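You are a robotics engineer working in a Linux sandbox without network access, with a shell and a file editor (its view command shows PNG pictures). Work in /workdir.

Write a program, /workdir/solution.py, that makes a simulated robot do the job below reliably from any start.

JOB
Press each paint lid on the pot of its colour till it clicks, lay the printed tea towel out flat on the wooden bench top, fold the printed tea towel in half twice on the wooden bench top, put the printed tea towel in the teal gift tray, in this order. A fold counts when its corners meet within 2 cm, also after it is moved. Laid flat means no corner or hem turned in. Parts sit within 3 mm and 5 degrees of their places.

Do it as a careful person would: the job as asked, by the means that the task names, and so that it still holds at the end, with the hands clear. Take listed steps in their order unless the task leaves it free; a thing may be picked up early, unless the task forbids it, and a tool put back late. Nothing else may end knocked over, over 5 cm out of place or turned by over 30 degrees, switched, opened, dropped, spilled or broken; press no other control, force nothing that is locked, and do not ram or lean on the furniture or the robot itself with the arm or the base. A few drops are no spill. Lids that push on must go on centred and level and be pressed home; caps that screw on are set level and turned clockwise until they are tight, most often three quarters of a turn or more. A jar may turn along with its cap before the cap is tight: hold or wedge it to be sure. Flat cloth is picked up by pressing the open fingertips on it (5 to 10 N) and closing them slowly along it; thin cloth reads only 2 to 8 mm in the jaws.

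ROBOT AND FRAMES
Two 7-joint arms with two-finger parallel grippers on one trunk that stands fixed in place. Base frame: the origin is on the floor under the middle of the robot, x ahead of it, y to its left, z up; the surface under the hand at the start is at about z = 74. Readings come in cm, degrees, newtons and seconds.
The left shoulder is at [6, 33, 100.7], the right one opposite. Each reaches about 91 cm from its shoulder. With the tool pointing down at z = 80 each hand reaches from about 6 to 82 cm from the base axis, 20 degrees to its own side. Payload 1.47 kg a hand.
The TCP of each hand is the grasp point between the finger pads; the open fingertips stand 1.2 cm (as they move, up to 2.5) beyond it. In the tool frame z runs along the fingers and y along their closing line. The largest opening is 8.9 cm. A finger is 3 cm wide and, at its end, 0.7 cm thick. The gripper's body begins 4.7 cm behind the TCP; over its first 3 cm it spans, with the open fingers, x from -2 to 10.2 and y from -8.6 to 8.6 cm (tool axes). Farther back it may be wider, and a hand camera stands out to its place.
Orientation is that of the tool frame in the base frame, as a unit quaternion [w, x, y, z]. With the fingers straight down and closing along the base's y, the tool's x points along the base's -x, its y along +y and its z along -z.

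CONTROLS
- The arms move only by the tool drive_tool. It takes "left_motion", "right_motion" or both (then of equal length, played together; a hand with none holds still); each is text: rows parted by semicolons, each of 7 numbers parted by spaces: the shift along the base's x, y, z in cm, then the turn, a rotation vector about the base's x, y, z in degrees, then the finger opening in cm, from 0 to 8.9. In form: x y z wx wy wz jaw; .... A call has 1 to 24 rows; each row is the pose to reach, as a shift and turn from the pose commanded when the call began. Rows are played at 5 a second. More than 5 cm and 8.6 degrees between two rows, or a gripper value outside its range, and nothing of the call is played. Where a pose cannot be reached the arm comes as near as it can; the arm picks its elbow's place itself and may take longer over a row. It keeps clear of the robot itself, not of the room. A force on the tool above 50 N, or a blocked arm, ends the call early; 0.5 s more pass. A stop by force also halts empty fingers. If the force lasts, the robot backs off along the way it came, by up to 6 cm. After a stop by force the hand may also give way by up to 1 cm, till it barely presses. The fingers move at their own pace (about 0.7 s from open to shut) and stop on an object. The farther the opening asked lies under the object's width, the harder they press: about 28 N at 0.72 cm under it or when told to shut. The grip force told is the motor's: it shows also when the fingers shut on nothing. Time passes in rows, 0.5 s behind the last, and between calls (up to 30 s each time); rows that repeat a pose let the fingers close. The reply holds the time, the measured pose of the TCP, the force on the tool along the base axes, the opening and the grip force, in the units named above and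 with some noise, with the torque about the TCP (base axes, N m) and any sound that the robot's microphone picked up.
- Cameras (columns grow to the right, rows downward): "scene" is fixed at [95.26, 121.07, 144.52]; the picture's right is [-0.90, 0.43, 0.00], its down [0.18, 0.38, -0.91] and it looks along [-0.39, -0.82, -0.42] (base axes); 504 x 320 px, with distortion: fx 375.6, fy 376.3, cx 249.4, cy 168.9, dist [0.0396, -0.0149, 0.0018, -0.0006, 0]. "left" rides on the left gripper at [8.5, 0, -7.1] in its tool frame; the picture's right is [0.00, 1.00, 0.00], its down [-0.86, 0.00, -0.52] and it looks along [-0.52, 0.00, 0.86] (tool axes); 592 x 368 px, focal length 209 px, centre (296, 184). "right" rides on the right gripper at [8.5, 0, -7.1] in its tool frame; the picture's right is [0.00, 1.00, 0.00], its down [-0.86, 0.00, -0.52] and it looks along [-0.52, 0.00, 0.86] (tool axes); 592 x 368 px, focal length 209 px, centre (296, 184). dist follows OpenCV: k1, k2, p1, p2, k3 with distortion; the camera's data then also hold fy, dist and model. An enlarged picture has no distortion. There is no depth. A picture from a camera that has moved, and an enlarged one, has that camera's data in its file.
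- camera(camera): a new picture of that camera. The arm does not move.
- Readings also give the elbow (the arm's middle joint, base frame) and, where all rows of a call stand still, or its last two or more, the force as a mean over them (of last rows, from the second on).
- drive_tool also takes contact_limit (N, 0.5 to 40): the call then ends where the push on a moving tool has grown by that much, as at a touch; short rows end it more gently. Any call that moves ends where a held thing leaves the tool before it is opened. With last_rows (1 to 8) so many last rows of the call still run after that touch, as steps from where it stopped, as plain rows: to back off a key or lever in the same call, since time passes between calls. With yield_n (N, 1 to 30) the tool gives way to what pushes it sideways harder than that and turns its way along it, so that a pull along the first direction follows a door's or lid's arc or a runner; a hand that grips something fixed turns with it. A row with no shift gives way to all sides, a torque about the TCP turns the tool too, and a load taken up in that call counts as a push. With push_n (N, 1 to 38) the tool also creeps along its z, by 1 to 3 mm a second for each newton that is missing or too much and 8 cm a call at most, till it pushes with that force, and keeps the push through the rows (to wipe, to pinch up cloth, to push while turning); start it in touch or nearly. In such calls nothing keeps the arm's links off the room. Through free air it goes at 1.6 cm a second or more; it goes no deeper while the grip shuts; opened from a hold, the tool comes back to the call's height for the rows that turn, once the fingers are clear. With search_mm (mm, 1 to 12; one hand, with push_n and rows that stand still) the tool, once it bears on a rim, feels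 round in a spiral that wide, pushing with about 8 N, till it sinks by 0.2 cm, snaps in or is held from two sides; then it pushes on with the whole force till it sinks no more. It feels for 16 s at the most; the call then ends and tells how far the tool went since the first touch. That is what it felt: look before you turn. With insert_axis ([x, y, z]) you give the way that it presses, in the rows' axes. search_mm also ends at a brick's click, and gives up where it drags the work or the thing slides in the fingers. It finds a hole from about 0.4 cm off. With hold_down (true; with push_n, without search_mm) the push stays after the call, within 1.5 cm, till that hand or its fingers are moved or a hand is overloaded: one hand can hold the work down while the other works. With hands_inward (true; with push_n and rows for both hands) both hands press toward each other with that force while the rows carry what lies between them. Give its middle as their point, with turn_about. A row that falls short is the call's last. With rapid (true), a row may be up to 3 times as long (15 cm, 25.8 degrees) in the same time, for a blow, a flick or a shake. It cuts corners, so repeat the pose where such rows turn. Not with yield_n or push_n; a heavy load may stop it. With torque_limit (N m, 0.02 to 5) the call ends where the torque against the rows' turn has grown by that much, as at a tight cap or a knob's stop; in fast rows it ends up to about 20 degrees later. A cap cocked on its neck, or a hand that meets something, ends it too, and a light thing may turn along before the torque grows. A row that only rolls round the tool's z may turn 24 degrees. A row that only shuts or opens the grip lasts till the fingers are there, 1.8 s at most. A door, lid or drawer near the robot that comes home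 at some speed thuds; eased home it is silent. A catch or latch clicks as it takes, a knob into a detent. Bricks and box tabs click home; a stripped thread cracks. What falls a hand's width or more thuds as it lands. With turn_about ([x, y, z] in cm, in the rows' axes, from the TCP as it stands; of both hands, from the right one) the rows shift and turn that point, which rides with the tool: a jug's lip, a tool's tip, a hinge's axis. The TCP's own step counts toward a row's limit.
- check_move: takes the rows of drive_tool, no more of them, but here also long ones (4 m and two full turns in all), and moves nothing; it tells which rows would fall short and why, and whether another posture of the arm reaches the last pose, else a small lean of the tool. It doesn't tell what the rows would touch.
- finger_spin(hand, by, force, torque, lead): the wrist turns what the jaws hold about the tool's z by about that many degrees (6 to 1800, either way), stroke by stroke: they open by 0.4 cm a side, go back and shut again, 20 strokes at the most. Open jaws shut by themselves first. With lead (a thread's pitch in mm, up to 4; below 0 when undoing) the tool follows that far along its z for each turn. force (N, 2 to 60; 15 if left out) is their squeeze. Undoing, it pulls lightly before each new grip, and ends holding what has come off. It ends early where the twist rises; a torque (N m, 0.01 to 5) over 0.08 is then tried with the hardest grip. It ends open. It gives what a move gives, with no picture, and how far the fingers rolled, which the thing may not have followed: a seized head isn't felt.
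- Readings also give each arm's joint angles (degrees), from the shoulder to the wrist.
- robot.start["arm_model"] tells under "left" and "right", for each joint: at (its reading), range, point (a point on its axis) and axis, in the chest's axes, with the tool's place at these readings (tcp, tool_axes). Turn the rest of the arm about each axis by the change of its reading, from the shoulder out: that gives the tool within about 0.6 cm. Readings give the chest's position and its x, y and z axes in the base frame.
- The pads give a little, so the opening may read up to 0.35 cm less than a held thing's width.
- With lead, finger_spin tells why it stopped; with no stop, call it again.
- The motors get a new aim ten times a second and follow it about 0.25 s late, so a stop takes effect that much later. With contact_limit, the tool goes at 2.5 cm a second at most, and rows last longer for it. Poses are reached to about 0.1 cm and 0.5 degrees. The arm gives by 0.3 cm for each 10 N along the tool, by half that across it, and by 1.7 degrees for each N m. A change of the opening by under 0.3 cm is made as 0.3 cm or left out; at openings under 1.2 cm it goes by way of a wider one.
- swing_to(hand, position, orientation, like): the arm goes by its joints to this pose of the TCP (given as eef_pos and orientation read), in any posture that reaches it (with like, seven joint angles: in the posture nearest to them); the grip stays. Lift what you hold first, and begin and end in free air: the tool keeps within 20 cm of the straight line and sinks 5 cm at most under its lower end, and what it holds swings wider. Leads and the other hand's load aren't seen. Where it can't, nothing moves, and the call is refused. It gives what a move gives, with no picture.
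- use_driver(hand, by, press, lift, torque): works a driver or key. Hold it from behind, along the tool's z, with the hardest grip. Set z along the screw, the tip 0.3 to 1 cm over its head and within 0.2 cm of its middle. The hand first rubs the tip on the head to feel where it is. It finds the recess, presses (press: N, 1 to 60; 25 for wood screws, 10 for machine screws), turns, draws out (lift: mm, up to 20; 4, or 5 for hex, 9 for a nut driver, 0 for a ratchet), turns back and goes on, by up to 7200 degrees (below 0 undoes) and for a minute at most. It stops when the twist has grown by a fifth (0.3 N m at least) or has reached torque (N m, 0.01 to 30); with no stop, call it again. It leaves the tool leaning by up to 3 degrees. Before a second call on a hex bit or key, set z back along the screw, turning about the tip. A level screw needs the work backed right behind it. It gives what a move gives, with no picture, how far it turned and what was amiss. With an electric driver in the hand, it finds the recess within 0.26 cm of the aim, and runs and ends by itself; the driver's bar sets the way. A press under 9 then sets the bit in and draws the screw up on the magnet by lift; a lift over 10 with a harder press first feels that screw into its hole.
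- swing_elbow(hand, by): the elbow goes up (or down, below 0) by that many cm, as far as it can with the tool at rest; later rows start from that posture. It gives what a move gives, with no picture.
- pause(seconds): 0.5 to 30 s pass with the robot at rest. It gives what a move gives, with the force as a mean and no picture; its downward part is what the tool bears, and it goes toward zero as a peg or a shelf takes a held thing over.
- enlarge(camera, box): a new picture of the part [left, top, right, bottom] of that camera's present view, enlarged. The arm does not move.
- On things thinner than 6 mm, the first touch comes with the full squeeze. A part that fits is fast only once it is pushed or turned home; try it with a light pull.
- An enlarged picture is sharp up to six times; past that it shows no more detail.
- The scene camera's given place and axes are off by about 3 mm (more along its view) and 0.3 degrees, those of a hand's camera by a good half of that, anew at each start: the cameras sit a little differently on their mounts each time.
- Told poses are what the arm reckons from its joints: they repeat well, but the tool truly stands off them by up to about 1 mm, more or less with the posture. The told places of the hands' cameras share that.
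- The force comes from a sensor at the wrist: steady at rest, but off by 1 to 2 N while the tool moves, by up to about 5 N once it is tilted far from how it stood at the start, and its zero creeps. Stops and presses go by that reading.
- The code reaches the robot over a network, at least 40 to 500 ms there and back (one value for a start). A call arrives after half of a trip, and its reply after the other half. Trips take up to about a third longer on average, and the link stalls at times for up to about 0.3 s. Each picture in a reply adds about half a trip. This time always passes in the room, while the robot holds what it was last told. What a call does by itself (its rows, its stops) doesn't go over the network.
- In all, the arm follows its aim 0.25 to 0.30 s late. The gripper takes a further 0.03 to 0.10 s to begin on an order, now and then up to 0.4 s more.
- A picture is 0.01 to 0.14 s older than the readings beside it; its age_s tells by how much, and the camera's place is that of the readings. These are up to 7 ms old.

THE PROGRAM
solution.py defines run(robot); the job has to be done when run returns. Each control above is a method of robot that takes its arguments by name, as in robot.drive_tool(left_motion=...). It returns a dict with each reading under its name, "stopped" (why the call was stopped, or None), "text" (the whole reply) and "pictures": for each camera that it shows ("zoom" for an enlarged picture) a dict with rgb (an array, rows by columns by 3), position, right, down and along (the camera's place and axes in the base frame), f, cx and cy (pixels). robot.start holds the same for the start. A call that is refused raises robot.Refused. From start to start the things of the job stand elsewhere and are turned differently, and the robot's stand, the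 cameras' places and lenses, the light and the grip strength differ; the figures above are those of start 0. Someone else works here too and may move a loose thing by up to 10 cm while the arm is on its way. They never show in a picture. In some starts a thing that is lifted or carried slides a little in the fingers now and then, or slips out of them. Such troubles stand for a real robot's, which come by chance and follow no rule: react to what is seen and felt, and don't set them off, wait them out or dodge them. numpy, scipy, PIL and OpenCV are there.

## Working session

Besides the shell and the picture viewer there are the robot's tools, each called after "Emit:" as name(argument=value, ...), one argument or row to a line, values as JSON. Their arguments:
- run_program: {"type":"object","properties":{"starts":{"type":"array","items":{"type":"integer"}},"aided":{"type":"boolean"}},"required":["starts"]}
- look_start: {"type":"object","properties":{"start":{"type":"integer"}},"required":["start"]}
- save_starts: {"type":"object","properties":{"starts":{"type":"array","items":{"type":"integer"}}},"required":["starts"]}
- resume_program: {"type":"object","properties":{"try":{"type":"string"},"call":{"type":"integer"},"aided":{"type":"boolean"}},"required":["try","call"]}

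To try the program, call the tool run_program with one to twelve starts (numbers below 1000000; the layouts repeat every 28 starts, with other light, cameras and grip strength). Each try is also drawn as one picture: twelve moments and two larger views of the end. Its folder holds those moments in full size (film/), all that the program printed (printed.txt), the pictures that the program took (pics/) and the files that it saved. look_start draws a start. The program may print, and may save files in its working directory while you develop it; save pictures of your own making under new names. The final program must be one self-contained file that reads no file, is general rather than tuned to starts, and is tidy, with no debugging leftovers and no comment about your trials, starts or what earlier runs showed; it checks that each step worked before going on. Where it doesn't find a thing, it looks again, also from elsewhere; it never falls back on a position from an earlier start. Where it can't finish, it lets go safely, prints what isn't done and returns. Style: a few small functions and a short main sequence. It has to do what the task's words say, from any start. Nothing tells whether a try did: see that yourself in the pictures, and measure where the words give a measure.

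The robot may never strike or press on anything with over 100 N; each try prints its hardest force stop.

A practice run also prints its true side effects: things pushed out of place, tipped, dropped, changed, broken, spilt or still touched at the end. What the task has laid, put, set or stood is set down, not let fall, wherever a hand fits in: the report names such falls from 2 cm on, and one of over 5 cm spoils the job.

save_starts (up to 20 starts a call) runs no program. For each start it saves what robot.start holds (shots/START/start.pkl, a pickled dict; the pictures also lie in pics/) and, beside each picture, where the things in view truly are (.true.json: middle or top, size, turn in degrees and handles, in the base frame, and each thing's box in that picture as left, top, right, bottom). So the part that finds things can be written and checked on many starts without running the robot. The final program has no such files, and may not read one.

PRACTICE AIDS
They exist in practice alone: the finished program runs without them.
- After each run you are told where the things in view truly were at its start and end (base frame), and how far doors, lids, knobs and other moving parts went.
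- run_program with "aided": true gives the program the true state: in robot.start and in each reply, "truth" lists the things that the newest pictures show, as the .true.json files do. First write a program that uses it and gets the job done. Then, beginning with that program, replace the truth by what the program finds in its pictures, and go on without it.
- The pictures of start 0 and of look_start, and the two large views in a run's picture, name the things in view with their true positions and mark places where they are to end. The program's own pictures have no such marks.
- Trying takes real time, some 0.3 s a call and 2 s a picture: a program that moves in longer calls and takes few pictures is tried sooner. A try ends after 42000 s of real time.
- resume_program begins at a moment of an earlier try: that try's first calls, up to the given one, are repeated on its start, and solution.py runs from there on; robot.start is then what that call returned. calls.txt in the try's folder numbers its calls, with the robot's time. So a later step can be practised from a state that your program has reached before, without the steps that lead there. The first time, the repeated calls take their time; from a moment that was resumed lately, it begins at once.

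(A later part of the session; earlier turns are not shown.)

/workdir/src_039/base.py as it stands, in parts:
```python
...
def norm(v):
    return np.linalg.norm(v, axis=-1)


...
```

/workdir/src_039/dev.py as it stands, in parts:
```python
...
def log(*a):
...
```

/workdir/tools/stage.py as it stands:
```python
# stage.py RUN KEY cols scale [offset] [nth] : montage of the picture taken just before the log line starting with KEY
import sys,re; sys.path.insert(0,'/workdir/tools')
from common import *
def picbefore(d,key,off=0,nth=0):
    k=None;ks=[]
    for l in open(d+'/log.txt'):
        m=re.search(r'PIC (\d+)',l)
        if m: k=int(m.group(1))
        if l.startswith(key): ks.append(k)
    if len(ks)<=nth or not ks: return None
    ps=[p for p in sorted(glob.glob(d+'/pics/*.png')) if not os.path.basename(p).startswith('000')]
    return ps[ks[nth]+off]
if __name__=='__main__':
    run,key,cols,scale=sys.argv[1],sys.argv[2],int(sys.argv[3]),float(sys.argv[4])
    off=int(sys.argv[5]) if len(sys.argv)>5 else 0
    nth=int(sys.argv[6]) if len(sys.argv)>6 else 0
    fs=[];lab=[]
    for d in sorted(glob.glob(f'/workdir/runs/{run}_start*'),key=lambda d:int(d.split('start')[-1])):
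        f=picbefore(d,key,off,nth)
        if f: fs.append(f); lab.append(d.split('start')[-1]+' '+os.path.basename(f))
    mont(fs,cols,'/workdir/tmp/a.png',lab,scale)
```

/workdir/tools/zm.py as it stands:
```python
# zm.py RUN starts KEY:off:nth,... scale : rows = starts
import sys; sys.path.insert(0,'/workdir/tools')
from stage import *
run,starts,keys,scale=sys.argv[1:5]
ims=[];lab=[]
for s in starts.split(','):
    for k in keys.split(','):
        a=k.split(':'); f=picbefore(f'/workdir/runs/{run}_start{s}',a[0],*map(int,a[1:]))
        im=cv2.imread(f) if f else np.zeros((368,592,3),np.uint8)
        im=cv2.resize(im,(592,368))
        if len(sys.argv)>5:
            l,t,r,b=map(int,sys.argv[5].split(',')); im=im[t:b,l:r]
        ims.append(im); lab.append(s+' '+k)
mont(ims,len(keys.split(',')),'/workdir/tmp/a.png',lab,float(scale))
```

Emit:
run_program(
  starts=[412,416,417,419,421,424,427,433,440,444,445,447],
  aided=true,
)

```text
start 412: the program ran to its end; ended at 339 s after 162 calls; force stops 0; side effects: none; picture: runs/039_start412/film.png
truly, at the start (base frame, cm): red paint lid middle [38.6, -46.7, 75.5], turned 157.0 degrees; yellow paint lid middle [27.2, -64.2, 74.6], turned 158.0 degrees; green paint lid middle [45.4, -44.8, 75.3], turned 11.0 degrees; blue paint lid middle [43.3, -54.0, 75.5], turned 9.0 degrees; orange paint lid middle [26.3, -47.2, 75.3], turned -168.0 degrees; black paint lid middle [23.5, -57.1, 74.6], turned -3.0 degrees; printed tea towel middle [62.5, 30.0, 76.0], its own corners [[67.8, 36.0, 74.1], [60.4, 36.1, 74.1], [64.1, 31.7, 74.8], [66.2, 35.6, 75.3]], 21% lying open; wooden bench top top [62.3, -12.8, 74.0], turned 90.0 degrees; towel tray top [34.6, 30.4, 74.4], turned -91.0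 degrees; teal gift tray middle [34.6, 30.4, 75.7], turned -91.0 degrees; lid board middle [36.3, -49.8, 74.4], turned -90.0 degrees; paint set middle [55.3, -48.8, 76.1], turned -90.0 degrees
truly, at the end (base frame, cm): red paint lid middle [38.6, -46.7, 75.5], turned 157.0 degrees; yellow paint lid middle [27.2, -64.2, 74.6], turned 158.0 degrees; green paint lid middle [45.4, -44.8, 75.3], turned 11.0 degrees; blue paint lid middle [43.3, -54.0, 75.5], turned 9.0 degrees; orange paint lid middle [26.3, -47.2, 75.3], turned -168.0 degrees; black paint lid middle [23.5, -57.1, 74.6], turned -3.0 degrees; printed tea towel middle [45.6, -10.2, 74.3], its own corners [[59.4, -25.9, 74.3], [55.3, 8.3, 75.5], [55.3, 7.4, 75.4], [56.0, -25.0, 75.4]], 51% lying open; wooden bench top top [62.3, -12.8, 74.0], turned 90.0 degrees; towel tray top [34.6, 30.4, 74.4], turned -91.0 degrees; teal gift tray middle [34.6, 30.4, 75.7], turned -91.0 degrees

start 416: the program ran to its end; ended at 467 s after 263 calls; force stops 0; side effects: none; picture: runs/039_start416/film.png
truly, at the start (base frame, cm): red paint lid middle [43.4, -45.1, 75.5], turned -151.0 degrees; yellow paint lid middle [27.1, -66.1, 74.6], turned 152.0 degrees; green paint lid middle [30.4, -48.8, 75.5], turned 130.0 degrees; blue paint lid middle [49.6, -63.5, 74.6], turned -60.0 degrees; orange paint lid middle [27.2, -42.2, 75.1], turned -1.0 degrees; black paint lid middle [36.3, -62.8, 74.6], turned -109.0 degrees; printed tea towel middle [63.2, 34.3, 76.0], its own corners [[67.9, 40.7, 74.1], [60.5, 40.2, 74.1], [64.6, 36.1, 74.8], [66.4, 40.2, 75.3]], 21% lying open; wooden bench top top [62.3, -12.8, 74.0], turned 90.0 degrees; towel tray top [35.1, 28.4, 74.4], turned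 -92.0 degrees; teal gift tray middle [35.1, 28.4, 75.7], turned -92.0 degrees; lid board middle [37.6, -48.7, 74.4], turned -86.0 degrees; paint set middle [55.3, -48.8, 76.1], turned -90.0 degrees
truly, at the end (base frame, cm): red paint lid middle [43.4, -45.1, 75.5], turned -151.0 degrees; yellow paint lid middle [27.1, -66.1, 74.6], turned 152.0 degrees; green paint lid middle [30.4, -48.8, 75.5], turned 130.0 degrees; blue paint lid middle [49.6, -63.5, 74.6], turned -60.0 degrees; orange paint lid middle [27.2, -42.2, 75.1], turned -1.0 degrees; black paint lid middle [36.3, -62.8, 74.6], turned -109.0 degrees; printed tea towel middle [36.2, 29.1, 74.9], its own corners [[45.6, 37.1, 74.8], [46.4, 42.2, 74.5], [46.3, 40.8, 74.5], [45.2, 37.3, 74.9]], 26% lying open; wooden bench top top [62.3, -12.8, 74.0], turned 90.0 degrees; towel tray top [35.1, 28.4, 74.4], turned -92.0 degrees; teal gift tray middle [35.1, 28.4, 75.7], turned -92.0 degrees; lid board middle [37.6, -48.7, 74.4], turned -86.0 degrees; paint set middle [55.3, -48.8, 76.1], turned -90.0 degrees

start 417: the program ran to its end; ended at 393 s after 207 calls; force stops 0; side effects: none; picture: runs/039_start417/film.png
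truly, at the start (base frame, cm): red paint lid middle [54.8, -43.3, 75.5], turned -3.0 degrees; yellow paint lid middle [40.5, -25.8, 74.6], turned -162.0 degrees; green paint lid middle [47.1, -43.0, 75.5], turned 147.0 degrees; blue paint lid middle [49.2, -54.5, 74.6], turned -170.0 degrees; orange paint lid middle [41.4, -56.8, 74.6], turned 84.0 degrees; black paint lid middle [40.8, -46.7, 75.3], turned 82.0 degrees; printed tea towel middle [76.2, 46.7, 76.0], its own corners [[81.1, 53.1, 74.1], [73.6, 52.7, 74.1], [77.7, 48.5, 74.8], [79.5, 52.5, 75.3]], 21% lying open; wooden bench top top [72.3, -2.8, 74.0], turned 90.0 degrees; towel tray top [44.9, 37.5, 74.4], turned -88.0 degrees; lid board middle [46.3, -39.8, 74.4], turned -90.0 degrees; paint set middle [65.3, -38.8, 76.1], turned -90.0 degrees; teal gift tray middle [44.9, 37.5, 75.7], turned -88.0 degrees
truly, at the end (base frame, cm): red paint lid middle [54.8, -43.3, 75.5], turned -3.0 degrees; yellow paint lid middle [39.6, -25.0, 74.6], turned -163.0 degrees; green paint lid middle [47.1, -43.0, 75.5], turned 147.0 degrees; blue paint lid middle [49.2, -54.5, 74.6], turned -170.0 degrees; orange paint lid middle [41.4, -56.8, 74.6], turned 84.0 degrees; black paint lid middle [40.8, -46.7, 75.3], turned 82.0 degrees; printed tea towel middle [58.6, -2.9, 74.1], its own corners [[83.0, 15.7, 74.1], [84.1, -18.7, 74.1], [35.2, -21.1, 74.1], [34.2, 13.2, 75.2]], 100% lying open; wooden bench top top [72.3, -2.8, 74.0], turned 90.0 degrees; towel tray top [44.9, 37.5, 74.4], turned -88.0 degrees; lid board middle [46.3, -39.8, 74.4], turned -90.0 degrees; teal gift tray middle [44.9, 37.5, 75.7], turned -88.0 degrees; paint set middle [65.3, -38.8, 76.1], turned -90.0 degrees

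start 419: the program ran to its end; ended at 525 s after 262 calls; force stops 0; side effects: none; picture: runs/039_start419/film.png
truly, at the start (base frame, cm): red paint lid middle [34.8, -36.2, 74.6], turned -83.0 degrees; yellow paint lid middle [43.3, -57.4, 75.2], turned -153.0 degrees; green paint lid middle [36.7, -56.8, 75.1], turned 102.0 degrees; blue paint lid middle [52.8, -54.6, 75.5], turned 87.0 degrees; orange paint lid middle [52.1, -45.6, 75.5], turned 80.0 degrees; black paint lid middle [66.6, -63.4, 74.6], turned 56.0 degrees; printed tea towel middle [75.0, 35.4, 76.0], its own corners [[80.6, 41.1, 74.1], [73.2, 41.6, 74.1], [76.7, 36.9, 74.8], [79.0, 40.8, 75.2]], 21% lying open; wooden bench top top [72.3, -12.8, 74.0], turned 90.0 degrees; towel tray top [45.1, 26.6, 74.4], turned -93.0 degrees; teal gift tray middle [45.1, 26.6, 75.7], turned -93.0 degrees; lid board middle [46.3, -49.8, 74.4], turned -90.0 degrees
truly, at the end (base frame, cm): red paint lid middle [34.8, -36.2, 74.6], turned -83.0 degrees; yellow paint lid middle [43.3, -57.4, 75.2], turned -153.0 degrees; green paint lid middle [36.7, -56.8, 75.1], turned 102.0 degrees; blue paint lid middle [52.8, -54.6, 75.5], turned 87.0 degrees; orange paint lid middle [52.1, -45.6, 75.5], turned 80.0 degrees; black paint lid middle [66.6, -63.4, 74.6], turned 56.0 degrees; printed tea towel middle [48.2, 27.9, 75.0], its own corners [[56.7, 39.2, 76.8], [54.6, 39.8, 74.8], [54.9, 39.8, 74.6], [55.8, 38.5, 76.0]], 24% lying open; wooden bench top top [72.3, -12.8, 74.0], turned 90.0 degrees; towel tray top [45.4, 26.7, 74.4], turned -94.0 degrees; teal gift tray middle [45.4, 26.7, 75.7], turned -94.0 degrees; lid board middle [46.3, -49.8, 74.4], turned -90.0 degrees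; paint set middle [65.3, -48.8, 76.1], turned -90.0 degrees

start 421: the program ran to its end; ended at 357 s after 238 calls; force stops 0; side effects: none; picture: runs/039_start421/film.png
truly, at the start (base frame, cm): red paint lid middle [42.4, -52.3, 75.5], turned -168.0 degrees; yellow paint lid middle [56.9, -65.4, 74.6], turned -110.0 degrees; green paint lid middle [33.5, -46.1, 74.6], turned -35.0 degrees; blue paint lid middle [44.1, -61.1, 74.6], turned 162.0 degrees; orange paint lid middle [50.0, -47.0, 75.5], turned 10.0 degrees; black paint lid middle [43.1, -36.4, 74.6], turned -105.0 degrees; printed tea towel middle [77.2, 37.0, 76.0], its own corners [[81.7, 43.6, 74.1], [74.3, 42.7, 74.1], [78.6, 38.8, 74.8], [80.2, 42.9, 75.3]], 21% lying open; wooden bench top top [72.3, -12.8, 74.0], turned 90.0 degrees; towel tray top [44.8, 27.6, 74.4], turned -88.0 degrees; lid board middle [46.3, -49.8, 74.4], turned -90.0 degrees; paint set middle [65.3, -48.8, 76.1], turned -90.0 degrees; teal gift tray middle [44.8, 27.6, 75.7], turned -88.0 degrees
truly, at the end (base frame, cm): red paint lid middle [42.4, -52.3, 75.5], turned -168.0 degrees; yellow paint lid middle [56.9, -65.4, 74.6], turned -110.0 degrees; green paint lid middle [33.5, -46.1, 74.6], turned -35.0 degrees; blue paint lid middle [44.1, -61.1, 74.6], turned 162.0 degrees; orange paint lid middle [50.0, -47.0, 75.5], turned 10.0 degrees; black paint lid middle [43.1, -36.4, 74.6], turned -105.0 degrees; printed tea towel middle [46.9, 28.6, 74.9], its own corners [[55.0, 40.0, 74.5], [54.7, 41.1, 74.9], [55.0, 40.5, 74.5], [55.2, 39.7, 74.6]], 25% lying open; wooden bench top top [72.3, -12.8, 74.0], turned 90.0 degrees; towel tray top [44.8, 27.6, 74.4], turned -88.0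 degrees; teal gift tray middle [44.8, 27.6, 75.7], turned -88.0 degrees; lid board middle [46.3, -49.8, 74.4], turned -90.0 degrees; paint set middle [65.3, -48.8, 76.1], turned -90.0 degrees

start 424: the program ran to its end; ended at 376 s after 210 calls; force stops 0; side effects: none; picture: runs/039_start424/film.png
truly, at the start (base frame, cm): red paint lid middle [57.3, -68.1, 74.6], turned 81.0 degrees; yellow paint lid middle [45.7, -68.9, 74.6], turned -160.0 degrees; green paint lid middle [34.9, -58.0, 75.5], turned 90.0 degrees; blue paint lid middle [51.5, -39.7, 74.6], turned -115.0 degrees; orange paint lid middle [50.6, -51.9, 75.5], turned 167.0 degrees; black paint lid middle [41.9, -59.1, 75.5], turned -93.0 degrees; printed tea towel middle [67.7, 31.5, 76.0], its own corners [[72.5, 37.9, 74.1], [65.1, 37.4, 74.1], [69.1, 33.1, 74.7], [71.0, 37.3, 75.3]], 21% lying open; wooden bench top top [67.3, -17.8, 74.0], turned 90.0 degrees; towel tray top [40.8, 24.3, 74.4], turned -94.0 degrees; teal gift tray middle [40.8, 24.3, 75.7], turned -94.0 degrees
truly, at the end (base frame, cm): red paint lid middle [57.3, -68.1, 74.6], turned 81.0 degrees; yellow paint lid middle [45.7, -68.9, 74.6], turned -160.0 degrees; green paint lid middle [34.9, -58.0, 75.5], turned 90.0 degrees; blue paint lid middle [51.5, -39.7, 74.6], turned -115.0 degrees; orange paint lid middle [50.6, -51.9, 75.5], turned 167.0 degrees; black paint lid middle [41.9, -59.1, 75.5], turned -93.0 degrees; printed tea towel middle [43.2, 25.5, 74.9], its own corners [[52.0, 36.6, 74.5], [52.2, 36.8, 75.3], [52.3, 36.7, 75.2], [52.3, 35.8, 74.8]], 24% lying open; wooden bench top top [67.3, -17.8, 74.0], turned 90.0 degrees; towel tray top [40.8, 24.3, 74.4], turned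 -94.0 degrees; teal gift tray middle [40.8, 24.3, 75.7], turned -94.0 degrees; lid board middle [41.3, -54.8, 74.4], turned -90.0 degrees; paint set middle [60.3, -53.8, 76.1], turned -90.0 degrees

start 427: the program ran to its end; ended at 582 s after 303 calls; force stops 0; side effects: none; picture: runs/039_start427/film.png
truly, at the start (base frame, cm): red paint lid middle [56.6, -78.6, 74.6], turned 113.0 degrees; yellow paint lid middle [36.4, -53.1, 74.6], turned 44.0 degrees; green paint lid middle [43.4, -80.9, 74.6], turned 101.0 degrees; blue paint lid middle [45.4, -61.9, 75.5], turned 69.0 degrees; orange paint lid middle [35.4, -60.8, 75.5], turned 28.0 degrees; black paint lid middle [30.9, -71.1, 75.1], turned 18.0 degrees; printed tea towel middle [69.6, 17.8, 76.0], its own corners [[73.3, 24.9, 74.1], [66.0, 23.2, 74.1], [70.7, 19.8, 74.8], [71.8, 24.1, 75.3]], 21% lying open; wooden bench top top [67.3, -27.8, 74.0], turned 90.0 degrees; towel tray top [42.1, 11.2, 74.4], turned -91.0 degrees; teal gift tray middle [42.1, 11.2, 75.7], turned -91.0 degrees; lid board middle [41.3, -64.8, 74.4], turned -90.0 degrees
truly, at the end (base frame, cm): red paint lid middle [56.6, -78.6, 74.6], turned 113.0 degrees; yellow paint lid middle [36.5, -53.0, 74.6], turned 42.0 degrees; green paint lid middle [43.4, -80.9, 74.6], turned 101.0 degrees; blue paint lid middle [45.4, -61.9, 75.5], turned 69.0 degrees; orange paint lid middle [35.4, -60.8, 75.5], turned 28.0 degrees; black paint lid middle [30.9, -71.1, 75.1], turned 18.0 degrees; printed tea towel middle [43.5, 13.1, 75.0], its own corners [[51.8, 26.1, 76.4], [52.6, 19.3, 74.5], [52.8, 20.8, 74.6], [52.9, 18.7, 74.7]], 27% lying open; wooden bench top top [67.3, -27.8, 74.0],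 turned 90.0 degrees; towel tray top [42.3, 11.9, 74.4], turned -90.0 degrees; teal gift tray middle [42.3, 11.9, 75.7], turned -90.0 degrees; lid board middle [41.3, -64.8, 74.4], turned -90.0 degrees; paint set middle [60.3, -63.8, 76.1], turned -90.0 degrees

start 433: the program ran to its end; ended at 572 s after 345 calls; force stops 0; side effects: none; picture: runs/039_start433/film.png
truly, at the start (base frame, cm): red paint lid middle [44.7, -54.8, 74.6], turned -45.0 degrees; yellow paint lid middle [22.2, -28.8, 74.6], turned -169.0 degrees; green paint lid middle [29.9, -46.0, 75.5], turned -41.0 degrees; blue paint lid middle [31.4, -27.4, 74.6], turned 94.0 degrees; orange paint lid middle [29.6, -53.0, 74.6], turned 85.0 degrees; black paint lid middle [32.6, -37.2, 75.5], turned -173.0 degrees; printed tea towel middle [63.6, 40.9, 76.0], its own corners [[66.8, 48.2, 74.1], [59.8, 46.1, 74.1], [64.6, 43.0, 74.8], [65.5, 47.3, 75.3]], 21% lying open; wooden bench top top [62.3, -2.8, 74.0], turned 90.0 degrees; towel tray top [36.1, 39.4, 74.4], turned -94.0 degrees; lid board middle [36.3, -39.8, 74.4], turned -90.0 degrees; paint set middle [55.3, -38.8, 76.1], turned -90.0 degrees; teal gift tray middle [36.1, 39.4, 75.7], turned -94.0 degrees
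truly, at the end (base frame, cm): red paint lid middle [44.7, -54.8, 74.6], turned -45.0 degrees; yellow paint lid middle [22.2, -28.8, 74.6], turned -169.0 degrees; green paint lid middle [29.9, -46.0, 75.5], turned -41.0 degrees; blue paint lid middle [31.5, -27.4, 74.6], turned 93.0 degrees; orange paint lid middle [29.6, -53.0, 74.6], turned 85.0 degrees; black paint lid middle [32.6, -37.2, 75.5], turned -173.0 degrees; printed tea towel middle [38.6, 40.0, 75.0], its own corners [[47.5, 48.2, 74.5], [47.7, 51.9, 74.5], [47.6, 51.2, 74.5], [47.4, 48.2, 74.6]], 25% lying open; wooden bench top top [62.3, -2.8, 74.0], turned 90.0 degrees; towel tray top [36.1, 39.4, 74.4], turned -94.0 degrees; teal gift tray middle [36.1, 39.4, 75.7], turned -94.0 degrees; lid board middle [36.3, -39.8, 74.4], turned -90.0 degrees; paint set middle [55.3, -38.8, 76.1], turned -90.0 degrees

start 440: the program ran to its end; ended at 370 s after 200 calls; force stops 0; side effects: none; picture: runs/039_start440/film.png
truly, at the start (base frame, cm): red paint lid middle [38.6, -46.7, 75.5], turned 157.0 degrees; yellow paint lid middle [27.2, -64.2, 74.6], turned 158.0 degrees; green paint lid middle [45.4, -44.8, 75.3], turned 11.0 degrees; blue paint lid middle [43.3, -54.0, 75.5], turned 9.0 degrees; orange paint lid middle [26.3, -47.2, 75.3], turned -168.0 degrees; black paint lid middle [23.5, -57.1, 74.6], turned -3.0 degrees; printed tea towel middle [62.5, 30.0, 76.0], its own corners [[67.8, 36.0, 74.1], [60.4, 36.1, 74.1], [64.1, 31.7, 74.8], [66.2, 35.6, 75.3]], 21% lying open; wooden bench top top [62.3, -12.8, 74.0], turned 90.0 degrees; towel tray top [34.6, 30.4, 74.4], turned -91.0 degrees; teal gift tray middle [34.6, 30.4, 75.7], turned -91.0 degrees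; lid board middle [36.3, -49.8, 74.4], turned -90.0 degrees; paint set middle [55.3, -48.8, 76.1], turned -90.0 degrees
truly, at the end (base frame, cm): red paint lid middle [38.6, -46.7, 75.5], turned 157.0 degrees; yellow paint lid middle [27.2, -64.2, 74.6], turned 158.0 degrees; green paint lid middle [45.4, -44.8, 75.3], turned 11.0 degrees; blue paint lid middle [43.3, -54.0, 75.5], turned 9.0 degrees; orange paint lid middle [26.3, -47.2, 75.3], turned -168.0 degrees; black paint lid middle [23.5, -57.1, 74.6], turned -3.0 degrees; printed tea towel middle [47.3, -1.5, 74.5], its own corners [[59.5, -8.7, 74.1], [60.7, -7.4, 74.1], [59.2, -8.5, 74.5], [58.7, -9.6, 74.1]], 25% lying open; wooden bench top top [62.3, -12.8, 74.0], turned 90.0 degrees; towel tray top [34.6, 30.4, 74.4], turned -91.0 degrees; teal gift tray middle [34.6, 30.4, 75.7], turned -91.0 degrees

start 444: the program ran to its end; ended at 254 s after 147 calls; force stops 1, the hardest at 83 N; side effects: none; picture: runs/039_start444/film.png
truly, at the start (base frame, cm): red paint lid middle [43.4, -45.1, 75.5], turned -151.0 degrees; yellow paint lid middle [27.1, -66.1, 74.6], turned 152.0 degrees; green paint lid middle [30.4, -48.8, 75.5], turned 130.0 degrees; blue paint lid middle [49.6, -63.5, 74.6], turned -60.0 degrees; orange paint lid middle [27.2, -42.2, 75.1], turned -1.0 degrees; black paint lid middle [36.3, -62.8, 74.6], turned -109.0 degrees; printed tea towel middle [63.2, 34.3, 76.0], its own corners [[67.9, 40.7, 74.1], [60.5, 40.2, 74.1], [64.6, 36.1, 74.8], [66.4, 40.2, 75.3]], 21% lying open; wooden bench top top [62.3, -12.8, 74.0], turned 90.0 degrees; towel tray top [35.1, 28.4, 74.4], turned -92.0 degrees; teal gift tray middle [35.1, 28.4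, 75.7], turned -92.0 degrees; lid board middle [37.6, -48.7, 74.4], turned -86.0 degrees; paint set middle [55.3, -48.8, 76.1], turned -90.0 degrees
truly, at the end (base frame, cm): red paint lid middle [43.4, -45.1, 75.5], turned -151.0 degrees; yellow paint lid middle [27.1, -66.1, 74.6], turned 152.0 degrees; green paint lid middle [30.4, -48.8, 75.5], turned 130.0 degrees; blue paint lid middle [49.6, -63.5, 74.6], turned -60.0 degrees; orange paint lid middle [27.2, -42.2, 75.1], turned -1.0 degrees; black paint lid middle [36.3, -62.8, 74.6], turned -109.0 degrees; printed tea towel middle [48.0, -4.1, 74.7], its own corners [[61.5, -11.2, 74.1], [59.8, -11.4, 74.7], [48.8, -8.6, 74.5], [60.6, -11.9, 75.1]], 25% lying open; wooden bench top top [62.3, -12.8, 74.0], turned 90.0 degrees; teal gift tray middle [35.1, 28.4, 75.7], turned -92.0 degrees; lid board middle [37.6, -48.7, 74.4], turned -86.0 degrees; paint set middle [55.3, -48.8, 76.1], turned -90.0 degrees

start 445: the program ran to its end; ended at 554 s after 317 calls; force stops 0; side effects: none; picture: runs/039_start445/film.png
truly, at the start (base frame, cm): red paint lid middle [54.8, -43.3, 75.5], turned -3.0 degrees; yellow paint lid middle [40.5, -25.8, 74.6], turned -162.0 degrees; green paint lid middle [47.1, -43.0, 75.5], turned 147.0 degrees; blue paint lid middle [49.2, -54.5, 74.6], turned -170.0 degrees; orange paint lid middle [41.4, -56.8, 74.6], turned 84.0 degrees; black paint lid middle [40.8, -46.7, 75.3], turned 82.0 degrees; printed tea towel middle [76.2, 46.7, 76.0], its own corners [[81.1, 53.1, 74.1], [73.6, 52.7, 74.1], [77.7, 48.5, 74.8], [79.5, 52.5, 75.3]], 21% lying open; wooden bench top top [72.3, -2.8, 74.0], turned 90.0 degrees; towel tray top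 [44.9, 37.5, 74.4], turned -88.0 degrees; teal gift tray middle [44.9, 37.5, 75.7], turned -88.0 degrees; lid board middle [46.3, -39.8, 74.4], turned -90.0 degrees; paint set middle [65.3, -38.8, 76.1], turned -90.0 degrees
truly, at the end (base frame, cm): red paint lid middle [54.8, -43.3, 75.5], turned -3.0 degrees; yellow paint lid middle [40.0, -26.4, 74.6], turned -162.0 degrees; green paint lid middle [47.1, -43.0, 75.5], turned 147.0 degrees; blue paint lid middle [49.2, -54.5, 74.6], turned -170.0 degrees; orange paint lid middle [41.4, -56.8, 74.6], turned 84.0 degrees; black paint lid middle [40.8, -46.7, 75.3], turned 82.0 degrees; printed tea towel middle [47.0, 41.4, 75.0], its own corners [[55.1, 53.2, 77.8], [55.6, 48.7, 74.5], [55.5, 51.0, 74.5], [54.2, 53.2, 77.8]], 25% lying open; wooden bench top top [72.3, -2.8, 74.0], turned 90.0 degrees; towel tray top [45.2, 38.3, 74.4], turned -88.0 degrees; teal gift tray middle [45.2, 38.3, 75.7], turned -88.0 degrees; lid board middle [46.3, -39.8, 74.4], turned -90.0 degrees; paint set middle [65.3, -38.8, 76.1], turned -90.0 degrees

start 447: the program ran to its end; ended at 347 s after 201 calls; force stops 0; side effects: none; picture: runs/039_start447/film.png
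truly, at the start (base frame, cm): red paint lid middle [34.8, -36.2, 74.6], turned -83.0 degrees; yellow paint lid middle [43.3, -57.4, 75.2], turned -153.0 degrees; green paint lid middle [36.7, -56.8, 75.1], turned 102.0 degrees; blue paint lid middle [52.8, -54.6, 75.5], turned 87.0 degrees; orange paint lid middle [52.1, -45.6, 75.5], turned 80.0 degrees; black paint lid middle [66.6, -63.4, 74.6], turned 56.0 degrees; printed tea towel middle [75.0, 35.4, 76.0], its own corners [[80.6, 41.1, 74.1], [73.2, 41.6, 74.1], [76.7, 36.9, 74.8], [79.0, 40.8, 75.2]], 21% lying open; wooden bench top top [72.3, -12.8, 74.0], turned 90.0 degrees; towel tray top [45.1, 26.6, 74.4], turned -93.0 degrees; teal gift tray middle [45.1, 26.6, 75.7], turned -93.0 degrees; lid board middle [46.3, -49.8, 74.4], turned -90.0 degrees
truly, at the end (base frame, cm): red paint lid middle [34.8, -36.2, 74.6], turned -83.0 degrees; yellow paint lid middle [43.3, -57.4, 75.2], turned -153.0 degrees; green paint lid middle [36.7, -56.8, 75.1], turned 102.0 degrees; blue paint lid middle [52.8, -54.6, 75.5], turned 87.0 degrees; orange paint lid middle [52.1, -45.6, 75.5], turned 80.0 degrees; black paint lid middle [66.6, -63.4, 74.6], turned 56.0 degrees; printed tea towel middle [48.5, 28.5, 75.0], its own corners [[56.6, 37.5, 75.6], [56.2, 39.7, 77.6], [56.7, 39.2, 78.5], [56.6, 37.9, 77.0]], 23% lying open; wooden bench top top [72.3, -12.8, 74.0], turned 90.0 degrees; towel tray top [45.1, 26.7, 74.4], turned -93.0 degrees; teal gift tray middle [45.1, 26.7, 75.7], turned -93.0 degrees; lid board middle [46.3, -49.8, 74.4], turned -90.0 degrees; paint set middle [65.3, -48.8, 76.1], turned -90.0 degrees
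```

```bash
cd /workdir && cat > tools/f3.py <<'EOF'
# f3.py RUN [starts] : corners by layer (L1..L4) in the towel's frame (toward hems, toward open selvedge), per stage
import sys,re,glob,numpy as np
def tw(l): return np.array([list(map(float,t.split())) for t in re.findall(r'\(([-\d. ]+)\)',l.split('TW')[1].split('xy')[0])])
def f(v): return '('+' '.join('%4.1f'%x for x in v)+')'
run=sys.argv[1]; KEYS=tuple(sys.argv[3].split(',')) if len(sys.argv)>3 else ('LOOSE','SWEPT','HUNG')
for d in sorted(glob.glob(f'/workdir/runs/{run}_start*'),key=lambda d:int(d.split('start')[1])):
    if len(sys.argv)>2 and sys.argv[2]!='-' and d.split('start')[1] not in sys.argv[2].split(','): continue
    L=open(d+'/log.txt').read().split('\n')
    var=[l for l in L if l.startswith('VARIANT')]
    print('==',d.split('start')[1],[l for l in L if l.startswith('TAG')][:1],re.findall(r'\[(\d+)\]',[l for l in L if l.startswith('#')][-1])[0],'s')
    o=None; tray=False; pend=[]
    for i,l in enumerate(L):
        if l.startswith('VIEW_flat'):
            o=None; tray=False; pend=[]
            if l.split()[2]=='True':
                c=tw(l); m=c.mean(0); o=[int(np.argmax((c-m)[:,:2]@v)) for v in ((1,-1),(-1,-1),(-1,1),(1,1))]
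                pend=['flat%s z'%l.split()[1]+f(c[o,2])]
        if o is None: continue
        if l.startswith('HELD'): pend.append('%s%s/%s'%(l.split()[1][0],*l.split()[2:4]))
        if l.startswith(('SETBACK','Traceback','CHECK')): print('   ',*pend,l[:150]); pend=[]
        if l.startswith('HUNG'): tray=True
        if l.startswith(KEYS) and 'TW (' in l:
            c=tw(l)[o]; D=np.linalg.norm((c[:,None]-c)[...,:2],axis=-1)
            if D[0,3]>25 and D[1,2]>25:
                print('   ',*pend,'F1 R'+f((c[0]-c[1])[:2]*(1,-1))+' L'+f((c[3]-c[2])[:2])+' z'+f(c[:,2])); pend=[]
            else:
                r=c-np.r_[c[:,:2].mean(0),0.4*tray]; r=r[:,[1,0,2]] if tray else r*(1,-1,1)
                if l.startswith('HUNG'): r[:,2]-=r[:,2].min()
                print('    %-6s'%l.split()[0],' '.join(f(p) for p in r),'xy %.1f 3d %.1f'%(D.max(),np.linalg.norm(c[:,None]-c,axis=-1).max()),*pend); pend=[]
EOF
python tools/f3.py 039; grep -h VARIANT runs/039*/log.txt | sed -E "s/.*'sweep': ([0-9]+).*inset=([0-9.]+), depth=2.0, skew=90.*depth=([0-9.]+), skew=0\)\), 'force': ([0-9]+).*/sw\1 in\2 d\3 f\4/" | tr '\n' ';'
```

```text
== 412 [] 1279 s
    flat3 z( 0.2  0.1  0.1  1.6) T0.24/0.24 F1 R( 3.4  0.9) L( 0.0  0.9) z( 0.3  1.4  1.4  1.5)
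    SETBACK the towel is not to be seen ['finish', 'fold_across', 'turn_over', 'take_edge', 'ends_below', 'ends', 'corner', 'points']
== 416 [] 1688 s
    flat4 z( 1.0  0.1  0.6  1.5) T0.23/0.23 F1 R( 1.3 -0.2) L(-0.4  1.0) z( 0.1  2.1  1.3  1.1)
    LOOSE  ( 1.1 -0.2  0.1) ( 0.6  0.2  0.3) ( 0.9  0.1  0.3) (-2.7  0.1  5.0) xy 3.8 3d 6.2 T0.23/0.36
    SWEPT  ( 0.9 -0.7  0.1) ( 0.4 -0.2  0.5) ( 0.5  1.0  0.3) (-1.6 -0.2  1.8) xy 2.5 3d 3.0
    SWEPT  ( 0.5 -0.4  0.1) ( 0.0 -0.0  0.5) ( 0.4  1.3  0.1) (-1.0 -0.8  1.5) xy 2.5 3d 2.8
    HUNG   (-1.8 -0.5  0.0) (-1.6  0.4  0.8) ( 1.6  0.2  0.3) ( 1.8 -0.2  2.2) xy 3.5 3d 4.1 F0.23/0.21 F0.29/0.36 T0.65/0.29
    LOOSE  (-2.0 -0.3  0.1) (-1.7 -0.7  0.2) ( 1.6  1.2  0.4) ( 2.1 -0.2  0.1) xy 4.1 3d 4.1
    SWEPT  (-2.2 -0.3  0.4) (-2.1 -0.7  0.5) ( 1.4  0.4  0.1) ( 2.9  0.5  0.1) xy 5.2 3d 5.2
== 417 [] 1484 s
    flat4 z( 0.1  0.1  1.2  0.1) SETBACK a hand fell short ['fold_along', 'turn_over', 'take_edge', 'close_on', 'stroke', 'carry']
== 419 [] 1891 s
    flat3 z( 1.2  1.4  1.3  0.3) F0.2/0.15 T0.2/0.32 F1 R( 0.2 -0.4) L(-0.9  1.0) z( 0.9  1.0  0.3  0.1)
    LOOSE  ( 1.5 -1.1  0.3) ( 1.1 -0.4  0.3) (-0.9  0.8  1.5) (-1.8  0.6  1.5) xy 3.7 3d 3.9 T0.41/0.24
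    SWEPT  ( 1.5 -1.0  0.4) ( 1.3 -0.2  0.4) (-1.2  0.2  2.8) (-1.7  1.0  1.3) xy 3.8 3d 3.9
    SWEPT  ( 1.6 -0.8  0.4) ( 1.3 -0.1  0.4) (-1.2  0.1  2.8) (-1.8  0.8  1.3) xy 3.8 3d 3.9
    HUNG   ( 0.9 -2.1  2.9) ( 1.0 -0.5  3.9) (-0.7  0.9  0.0) (-1.0  1.8  3.5) xy 4.3 3d 4.5 F0.24/0.24 T0.36/0.2
    LOOSE  ( 0.8 -0.9  0.4) ( 0.6 -1.2  0.5) (-0.2  2.4  2.0) (-1.1 -0.1  1.2) xy 3.7 3d 4.0
    SWEPT  ( 0.5 -0.6  0.2) ( 0.5 -0.9  0.4) (-0.1  1.2  2.4) (-0.8  0.3  1.6) xy 2.2 3d 3.0
== 421 [] 1391 s
    flat2 z( 0.1  0.6  0.1  1.9) T0.23/0.23 F1 R( 1.3 -0.8) L( 0.4 -0.3) z( 0.6  1.6  1.2  1.5)
    LOOSE  ( 0.8 -0.8  0.7) ( 0.3 -0.1  0.7) (-0.6  0.4  0.4) (-0.5  0.4  0.6) xy 1.8 3d 1.9 T0.3/0.42
    SWEPT  ( 0.4  0.0  0.4) (-0.2  0.7  0.5) ( 0.1 -1.3  1.1) (-0.4  0.5  0.6) xy 2.0 3d 2.1
    SWEPT  ( 0.3  0.3  0.4) (-0.3  1.0  0.5) (-0.0 -1.2  0.9) ( 0.2 -0.1  0.7) xy 2.2 3d 2.3
    HUNG   (-0.4 -1.2  0.3) (-0.6  0.4  0.0) ( 0.3  0.2  1.0) ( 0.6  0.7  2.9) xy 2.1 3d 3.4 F0.0/0.34 F0.23/0.3 T0.34/0.23
    LOOSE  (-0.2  0.3  0.2) (-0.5  0.6  0.3) ( 0.2  0.2  0.3) ( 0.4 -1.2  1.1) xy 2.0 3d 2.2
    SWEPT  (-0.3  0.0  0.1) (-0.6  0.2  0.2) ( 0.2  0.0  0.1) ( 0.8 -0.3  0.5) xy 1.5 3d 1.5
== 424 [] 1435 s
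    flat2 z( 1.5  0.1  1.1  1.6) T0.2/0.28 F1 R( 1.2 -0.0) L( 0.1  0.5) z( 1.3  1.9  0.4  0.2)
    LOOSE  ( 1.2 -0.4  1.1) ( 0.9 -0.5  1.1) (-0.9  0.4  0.6) (-1.2  0.5  1.0) xy 2.7 3d 2.7 F1.04/0.28 T0.31/1.09
    SWEPT  ( 0.3 -0.1  0.2) (-0.2  0.0  0.3) ( 0.8  0.0  1.3) (-0.8  0.0  1.1) xy 1.6 3d 1.6
    SWEPT  ( 0.1 -0.0  0.2) (-0.2  0.1  0.4) ( 0.8  0.2  1.2) (-0.7 -0.3  1.2) xy 1.5 3d 1.5
    HUNG   ( 0.0 -0.6  0.1) (-0.3 -0.4  0.0) ( 0.3  0.3  0.1) (-0.1  0.6  1.7) xy 1.2 3d 2.0 T0.53/0.25
    LOOSE  ( 0.4 -0.2  0.5) (-0.4  0.3  0.5) ( 0.4  0.6  1.1) (-0.4 -0.8  1.4) xy 1.6 3d 1.6
    SWEPT  ( 0.2 -0.2  0.2) (-0.6  0.1  0.4) ( 0.2  0.1  1.0) ( 0.1  0.1  1.7) xy 0.9 3d 1.5
== 427 [] 2131 s
    flat4 z( 0.1  0.7  1.2  1.7) T0.2/0.23 F1 R( 0.1  1.2) L( 6.3  1.0) z( 0.1  3.8  1.4  1.6)
    LOOSE  ( 1.2  0.1  0.1) ( 3.4 -1.6  0.8) (-6.8  0.8  0.5) ( 2.2  0.6  0.9) xy 10.5 3d 10.5 T0.16/0.39
    SWEPT  (-1.6  1.1  0.1) ( 1.0 -0.2  0.1) (-4.4  1.6  0.4) ( 5.1 -2.5  0.5) xy 10.3 3d 10.3
    SWEPT  (-2.2  1.1  0.1) ( 0.6  0.2  0.1) (-4.3  1.0  0.4) ( 6.1 -2.2  0.6) xy 10.9 3d 10.9
    HUNG   (-2.6 -1.1  0.3) (-0.8  0.2  0.0) (-2.4  0.3  0.1) ( 5.8  0.7  2.8) xy 8.6 3d 8.9 F0.27/0.55 T0.35/0.39
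    LOOSE  (-1.9  0.3  0.1) (-0.6  0.4  0.2) (-2.6  0.5  0.3) ( 5.1 -1.2  1.5) xy 7.8 3d 7.9
    SWEPT  (-1.9  0.1  0.1) (-0.4  0.3  0.2) (-2.5  0.4  0.3) ( 4.9 -0.7  2.0) xy 7.5 3d 7.7
== 433 [] 2115 s
    flat6 z( 1.6  1.3  1.0  1.5) F0.15/0.23 T0.27/0.23 F1 R( 0.8  0.5) L( 0.0  0.5) z( 1.0  0.7  0.9  1.5)
    LOOSE  ( 1.2 -0.3  0.3) ( 0.5 -0.2  0.4) (-1.4 -0.3  0.7) (-0.4  0.9  0.9) xy 2.6 3d 2.6 T0.3/0.34
    SWEPT  (-0.9  0.3  0.1) (-1.4  0.5  0.2) ( 1.0 -0.8  0.8) ( 1.2 -0.1  0.5) xy 2.7 3d 2.8
    SWEPT  (-1.2  0.6  0.2) (-1.7  0.8  0.2) ( 0.9 -0.4  0.4) ( 1.8 -1.2  0.2) xy 4.0 3d 4.0
    HUNG   (-1.4 -1.1  0.0) (-1.1 -1.0  0.3) ( 0.9  0.9  1.0) ( 1.5  1.1  1.9) xy 3.6 3d 4.1 T0.34/0.34
    LOOSE  (-1.4  0.3  0.1) (-1.4  0.3  0.3) ( 1.1 -0.1  0.6) ( 1.7 -0.6  0.8) xy 3.2 3d 3.3
    SWEPT  (-1.7 -0.0  0.1) (-1.7 -0.1  0.2) ( 1.3  0.1  0.1) ( 2.0  0.2  0.1) xy 3.7 3d 3.7
== 440 [] 1346 s
    flat2 z( 0.1  1.8  0.3  1.6) T0.23/0.23 F1 R( 0.8 -0.4) L(-0.3  1.0) z( 0.1  0.2  1.4  1.3)
    LOOSE  ( 0.7 -0.4  0.1) (-0.1  0.3  0.1) ( 0.2 -0.8  0.8) (-1.0  0.8  1.0) xy 2.1 3d 2.3 T0.29/0.29
    SWEPT  ( 0.3 -0.2  0.1) (-0.5  0.8  0.1) ( 0.3 -0.7  0.5) (-0.1  0.1  0.8) xy 1.6 3d 1.7
    SWEPT  (-0.1  0.1  0.1) (-0.9  1.0  0.1) (-0.1 -0.2  0.5) ( 1.1 -0.9  0.1) xy 2.8 3d 2.8
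    F0.23/0.29 F0.23/0.36 F0.29/0.4 SETBACK the fingers did not get the whole edge ['finish', 'put_in_tray', 'take_edge']
== 444 [] 927 s
    flat2 z( 0.1  0.1  0.1  1.6) T0.23/0.23 F1 R( 2.3 -0.8) L( 3.8  1.4) z( 0.1  1.7  0.5  1.7)
    LOOSE  ( 3.8  0.4  0.1) ( 2.9  1.1  1.1) (-8.9 -2.2  0.5) ( 2.1  0.6  0.7) xy 13.0 3d 13.0 F0.15/0.3 T0.19/0.23
    SETBACK stopped in row 4 (right hand): the force on the tool passed its limit at 83 N (the readings are from after the stop); the commanded pose is no
== 445 [] 2063 s
    flat5 z( 0.9  0.1  1.2  1.9) T0.32/0.29 F1 R( 0.9 -0.0) L( 0.8  2.5) z( 0.1  0.7  2.9  1.5)
    LOOSE  (-0.1  0.2  0.1) ( 0.9 -0.2  1.5) ( 0.3 -1.5  2.5) (-1.2  1.5  1.1) xy 3.4 3d 3.6 T0.25/0.29
    SWEPT  (-1.4  0.8  0.1) ( 0.4 -0.3  1.3) ( 0.4 -0.8  1.6) ( 0.6  0.2  2.0) xy 2.4 3d 2.8
    SWEPT  (-3.6  1.8  0.1) (-1.4  1.0  0.1) ( 2.2 -1.9  0.3) ( 2.7 -1.0  0.3) xy 6.9 3d 6.9
    HUNG   (-3.6 -1.6  0.0) (-1.4 -0.2  0.3) ( 2.4  0.9  2.7) ( 2.7  0.8  3.8) xy 6.7 3d 7.7 T0.36/0.4
    LOOSE  (-3.0  1.2  0.1) (-0.6  1.1  0.1) ( 1.9 -1.4  2.7) ( 1.8 -0.9  3.0) xy 5.5 3d 6.0
    SWEPT  (-2.8  0.5  0.1) (-0.5  0.4  0.1) ( 1.7 -0.9  3.4) ( 1.7  0.0  3.4) xy 4.7 3d 5.8
== 447 [] 1319 s
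    flat2 z( 1.5  0.1  1.1  1.8) T0.2/0.24 F1 R( 1.3 -0.5) L( 1.0  0.9) z( 1.4  2.1  0.5  1.3)
    LOOSE  ( 1.2 -1.0  1.2) ( 1.2 -0.2  1.7) (-1.5  0.2  1.4) (-0.9  1.1  1.9) xy 3.0 3d 3.1 T0.41/0.28
    SWEPT  ( 0.1 -0.7  0.7) ( 0.2 -0.0  1.1) (-0.0  0.3  1.1) (-0.2  0.4  1.2) xy 1.1 3d 1.2
    SWEPT  (-0.0 -0.2  0.7) ( 0.1  0.4  1.1) (-0.2  0.7  1.2) ( 0.2 -1.0  1.3) xy 1.7 3d 1.7
    HUNG   (-0.7 -1.6  0.2) ( 0.1  0.6  0.0) (-0.2  0.6  0.3) ( 0.8  0.4  3.1) xy 2.5 3d 3.8 F0.28/0.36 T0.36/1.04
    LOOSE  ( 0.0  0.2  0.8) ( 0.0  0.8  1.9) (-0.5  0.7  2.0) ( 0.3 -1.7  1.2) xy 2.5 3d 2.7
    SWEPT  (-1.2 -0.3  1.2) (-0.8 -0.3  2.5) ( 0.4  0.4  3.9) ( 1.5  0.3  3.3) xy 2.8 3d 3.5
sw3 in2.4 d1.8 f10;sw6 in2.8 d1.8 f10;sw3 in3.2 d2.4 f10;sw6 in2.4 d2.4 f10;sw3 in2.8 d1.8 f18;sw6 in3.2 d1.8 f18;sw3 in2.4 d2.4 f18;sw6 in2.8 d2.4 f18;sw3 in3.2 d1.8 f18;sw6 in2.4 d1.8 f10;sw3 in2.8 d2.4 f18;sw6 in3.2 d2.4 f10;
```

```bash
cd /workdir && for s in 433 445 440; do echo == $s; grep -E "^(LOOSE|PINS|SWEPT|FOLDED|TAILS|DOWN)" runs/039_start$s/log.txt | sed -n '5,18p' | cut -c1-200; done; python tools/zm.py 039 433,445,440,416 "FOLDED:0:1,SWEPT:0:0,FOLDED:0:2" 1 && echo ok
```

```text
== 433
TAILS [59.69, -10.19] [35.57, -11.59] 0.34 TW (59.5 -10.0 1.1) (52.3 -6.9 8.5) (52.9 -5.7 7.2) (58.7 -9.5 0.7) xy 7.9 xyz 10.8 open 0.26 top 9.3
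DOWN [57.24, -8.34, 74.86] [39.01, -8.16, 75.05] TW (59.8 -10.0 0.1) (57.5 -11.3 2.1) (57.3 -10.0 1.0) (58.9 -9.6 0.2) xy 2.6 xyz 3.3 open 0.25 top 3.7
LOOSE TW (59.7 -10.1 0.3) (58.1 -11.3 0.9) (57.1 -10.1 0.7) (59.0 -10.2 0.4) xy 2.6 xyz 2.6 open 0.25 top 3.6
FOLDED [25.75, 17.71] 417.52 TW (59.7 -10.1 0.3) (58.1 -11.3 0.9) (57.1 -10.1 0.7) (59.0 -10.2 0.4) xy 2.6 xyz 2.6 open 0.25 top 3.6
PINS [1.5, 0.47] [1.8, 0.42]
PINS [4.9, 0.39] [5.9, 0.34]
PINS [6.0, 0.38] [11.0, 0.32]
SWEPT TW (60.2 -10.3 0.1) (62.3 -9.9 0.5) (62.1 -9.2 0.8) (59.7 -10.5 0.2) xy 2.7 xyz 2.8 open 0.26 top 3.8
PINS [1.1, 0.39] [10.4, 1.05]
PINS [4.8, 0.3] [10.7, 1.05]
SWEPT TW (60.4 -10.7 0.2) (63.4 -8.9 0.2) (62.5 -9.7 0.4) (59.9 -10.9 0.2) xy 4.0 xyz 4.0 open 0.27 top 2.3
FOLDED [25.89, 17.97] 431.4 TW (60.4 -10.7 0.2) (63.4 -8.9 0.2) (62.5 -9.7 0.4) (59.9 -10.9 0.2) xy 4.0 xyz 4.0 open 0.27 top 2.3
DOWN [30.72, 49.12, 75.2] [29.64, 30.36, 75.66] TW (46.3 48.2 0.5) (45.5 51.3 1.1) (45.9 50.8 0.9) (46.3 48.2 0.7) xy 3.2 xyz 3.3 open 0.25 top 3.5
LOOSE TW (46.3 48.2 0.5) (45.4 51.3 1.2) (45.9 50.7 1.0) (46.3 48.2 0.7) xy 3.2 xyz 3.3 open 0.27 top 2.7
== 445
TAILS [62.07, -9.9] [39.42, -15.12] 0.58 TW (56.4 -5.7 7.9) (61.8 -10.3 0.1) (60.9 -10.3 0.8) (57.6 -2.5 7.8) xy 8.9 xyz 11.7 open 0.25 top 9.5
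DOWN [59.26, -8.63, 74.89] [42.68, -11.13, 75.34] TW (59.8 -11.1 1.8) (61.9 -10.4 0.1) (60.9 -10.6 1.4) (59.1 -7.6 1.7) xy 4.0 xyz 4.3 open 0.23 top 3.9
LOOSE TW (61.0 -11.3 1.1) (62.1 -10.1 0.1) (63.1 -9.7 1.5) (62.5 -8.3 2.5) xy 3.4 xyz 3.6 open 0.24 top 3.8
FOLDED [24.55, 17.82] 407.32 TW (61.0 -11.3 1.1) (62.1 -10.1 0.1) (63.1 -9.7 1.5) (62.5 -8.3 2.5) xy 3.4 xyz 3.6 open 0.24 top 3.8
PINS [2.7, 0.43] [1.3, 0.54]
PINS [2.3, 0.43] [5.8, 0.45]
PINS [2.3, 0.43] [11.5, 0.41]
SWEPT TW (64.4 -9.5 2.0) (62.4 -10.1 0.1) (64.2 -9.0 1.3) (64.2 -8.5 1.6) xy 2.4 xyz 2.8 open 0.24 top 3.5
PINS [2.5, 0.47] [-0.1, 0.43]
PINS [3.3, 0.44] [4.3, 0.33]
PINS [3.2, 0.44] [10.2, 0.3]
SWEPT TW (70.2 -7.3 0.3) (63.9 -10.1 0.1) (66.1 -9.3 0.1) (69.7 -6.4 0.3) xy 6.9 xyz 6.9 open 0.27 top 3.1
FOLDED [27.38, 18.19] 419.48 TW (70.2 -7.3 0.3) (63.9 -10.1 0.1) (66.1 -9.3 0.1) (69.7 -6.4 0.3) xy 6.9 xyz 6.9 open 0.27 top 3.1
DOWN [39.28, 45.74, 75.5] [39.5, 29.14, 75.29] TW (52.1 52.2 3.6) (54.0 47.4 0.5) (54.0 49.7 0.5) (51.5 52.2 3.2) xy 5.4 xyz 6.0 open 0.24 top 3.6
== 440
TAILS [60.91, -11.94] [36.96, -14.27] -0.05 TW (61.4 -11.6 0.1) (53.1 -6.6 8.5) (54.0 -4.9 9.4) (60.5 -12.0 0.2) xy 10.0 xyz 13.6 open 0.27 top 9.6
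DOWN [57.93, -10.37, 74.86] [40.03, -10.77, 75.31] TW (61.4 -11.6 0.1) (58.3 -13.0 2.5) (58.0 -10.9 3.3) (60.5 -12.1 0.2) xy 3.5 xyz 4.7 open 0.25 top 3.8
LOOSE TW (61.4 -11.7 0.1) (59.7 -12.9 1.0) (60.9 -11.3 0.8) (60.6 -12.4 0.1) xy 2.1 xyz 2.3 open 0.26 top 3.6
FOLDED [26.29, 18.13] 443.2 TW (61.4 -11.7 0.1) (59.7 -12.9 1.0) (60.9 -11.3 0.8) (60.6 -12.4 0.1) xy 2.1 xyz 2.3 open 0.26 top 3.6
PINS [3.0, 0.42] [4.3, 0.51]
PINS [3.0, 0.42] [10.3, 0.45]
SWEPT TW (61.5 -11.8 0.1) (61.1 -12.2 0.8) (61.5 -11.4 0.5) (60.7 -12.8 0.1) xy 1.6 xyz 1.7 open 0.26 top 3.7
PINS [-0.2, 0.46] [5.9, 0.63]
PINS [1.3, 0.36] [9.7, 0.58]
PINS [3.2, 0.33] [10.3, 0.57]
SWEPT TW (61.4 -11.9 0.1) (62.6 -10.9 0.1) (61.4 -11.6 0.5) (60.6 -12.8 0.1) xy 2.8 xyz 2.8 open 0.26 top 2.3
FOLDED [25.92, 18.05] 441.96 TW (61.4 -11.9 0.1) (62.6 -10.9 0.1) (61.4 -11.6 0.5) (60.6 -12.8 0.1) xy 2.8 xyz 2.8 open 0.26 top 2.3
ok
```

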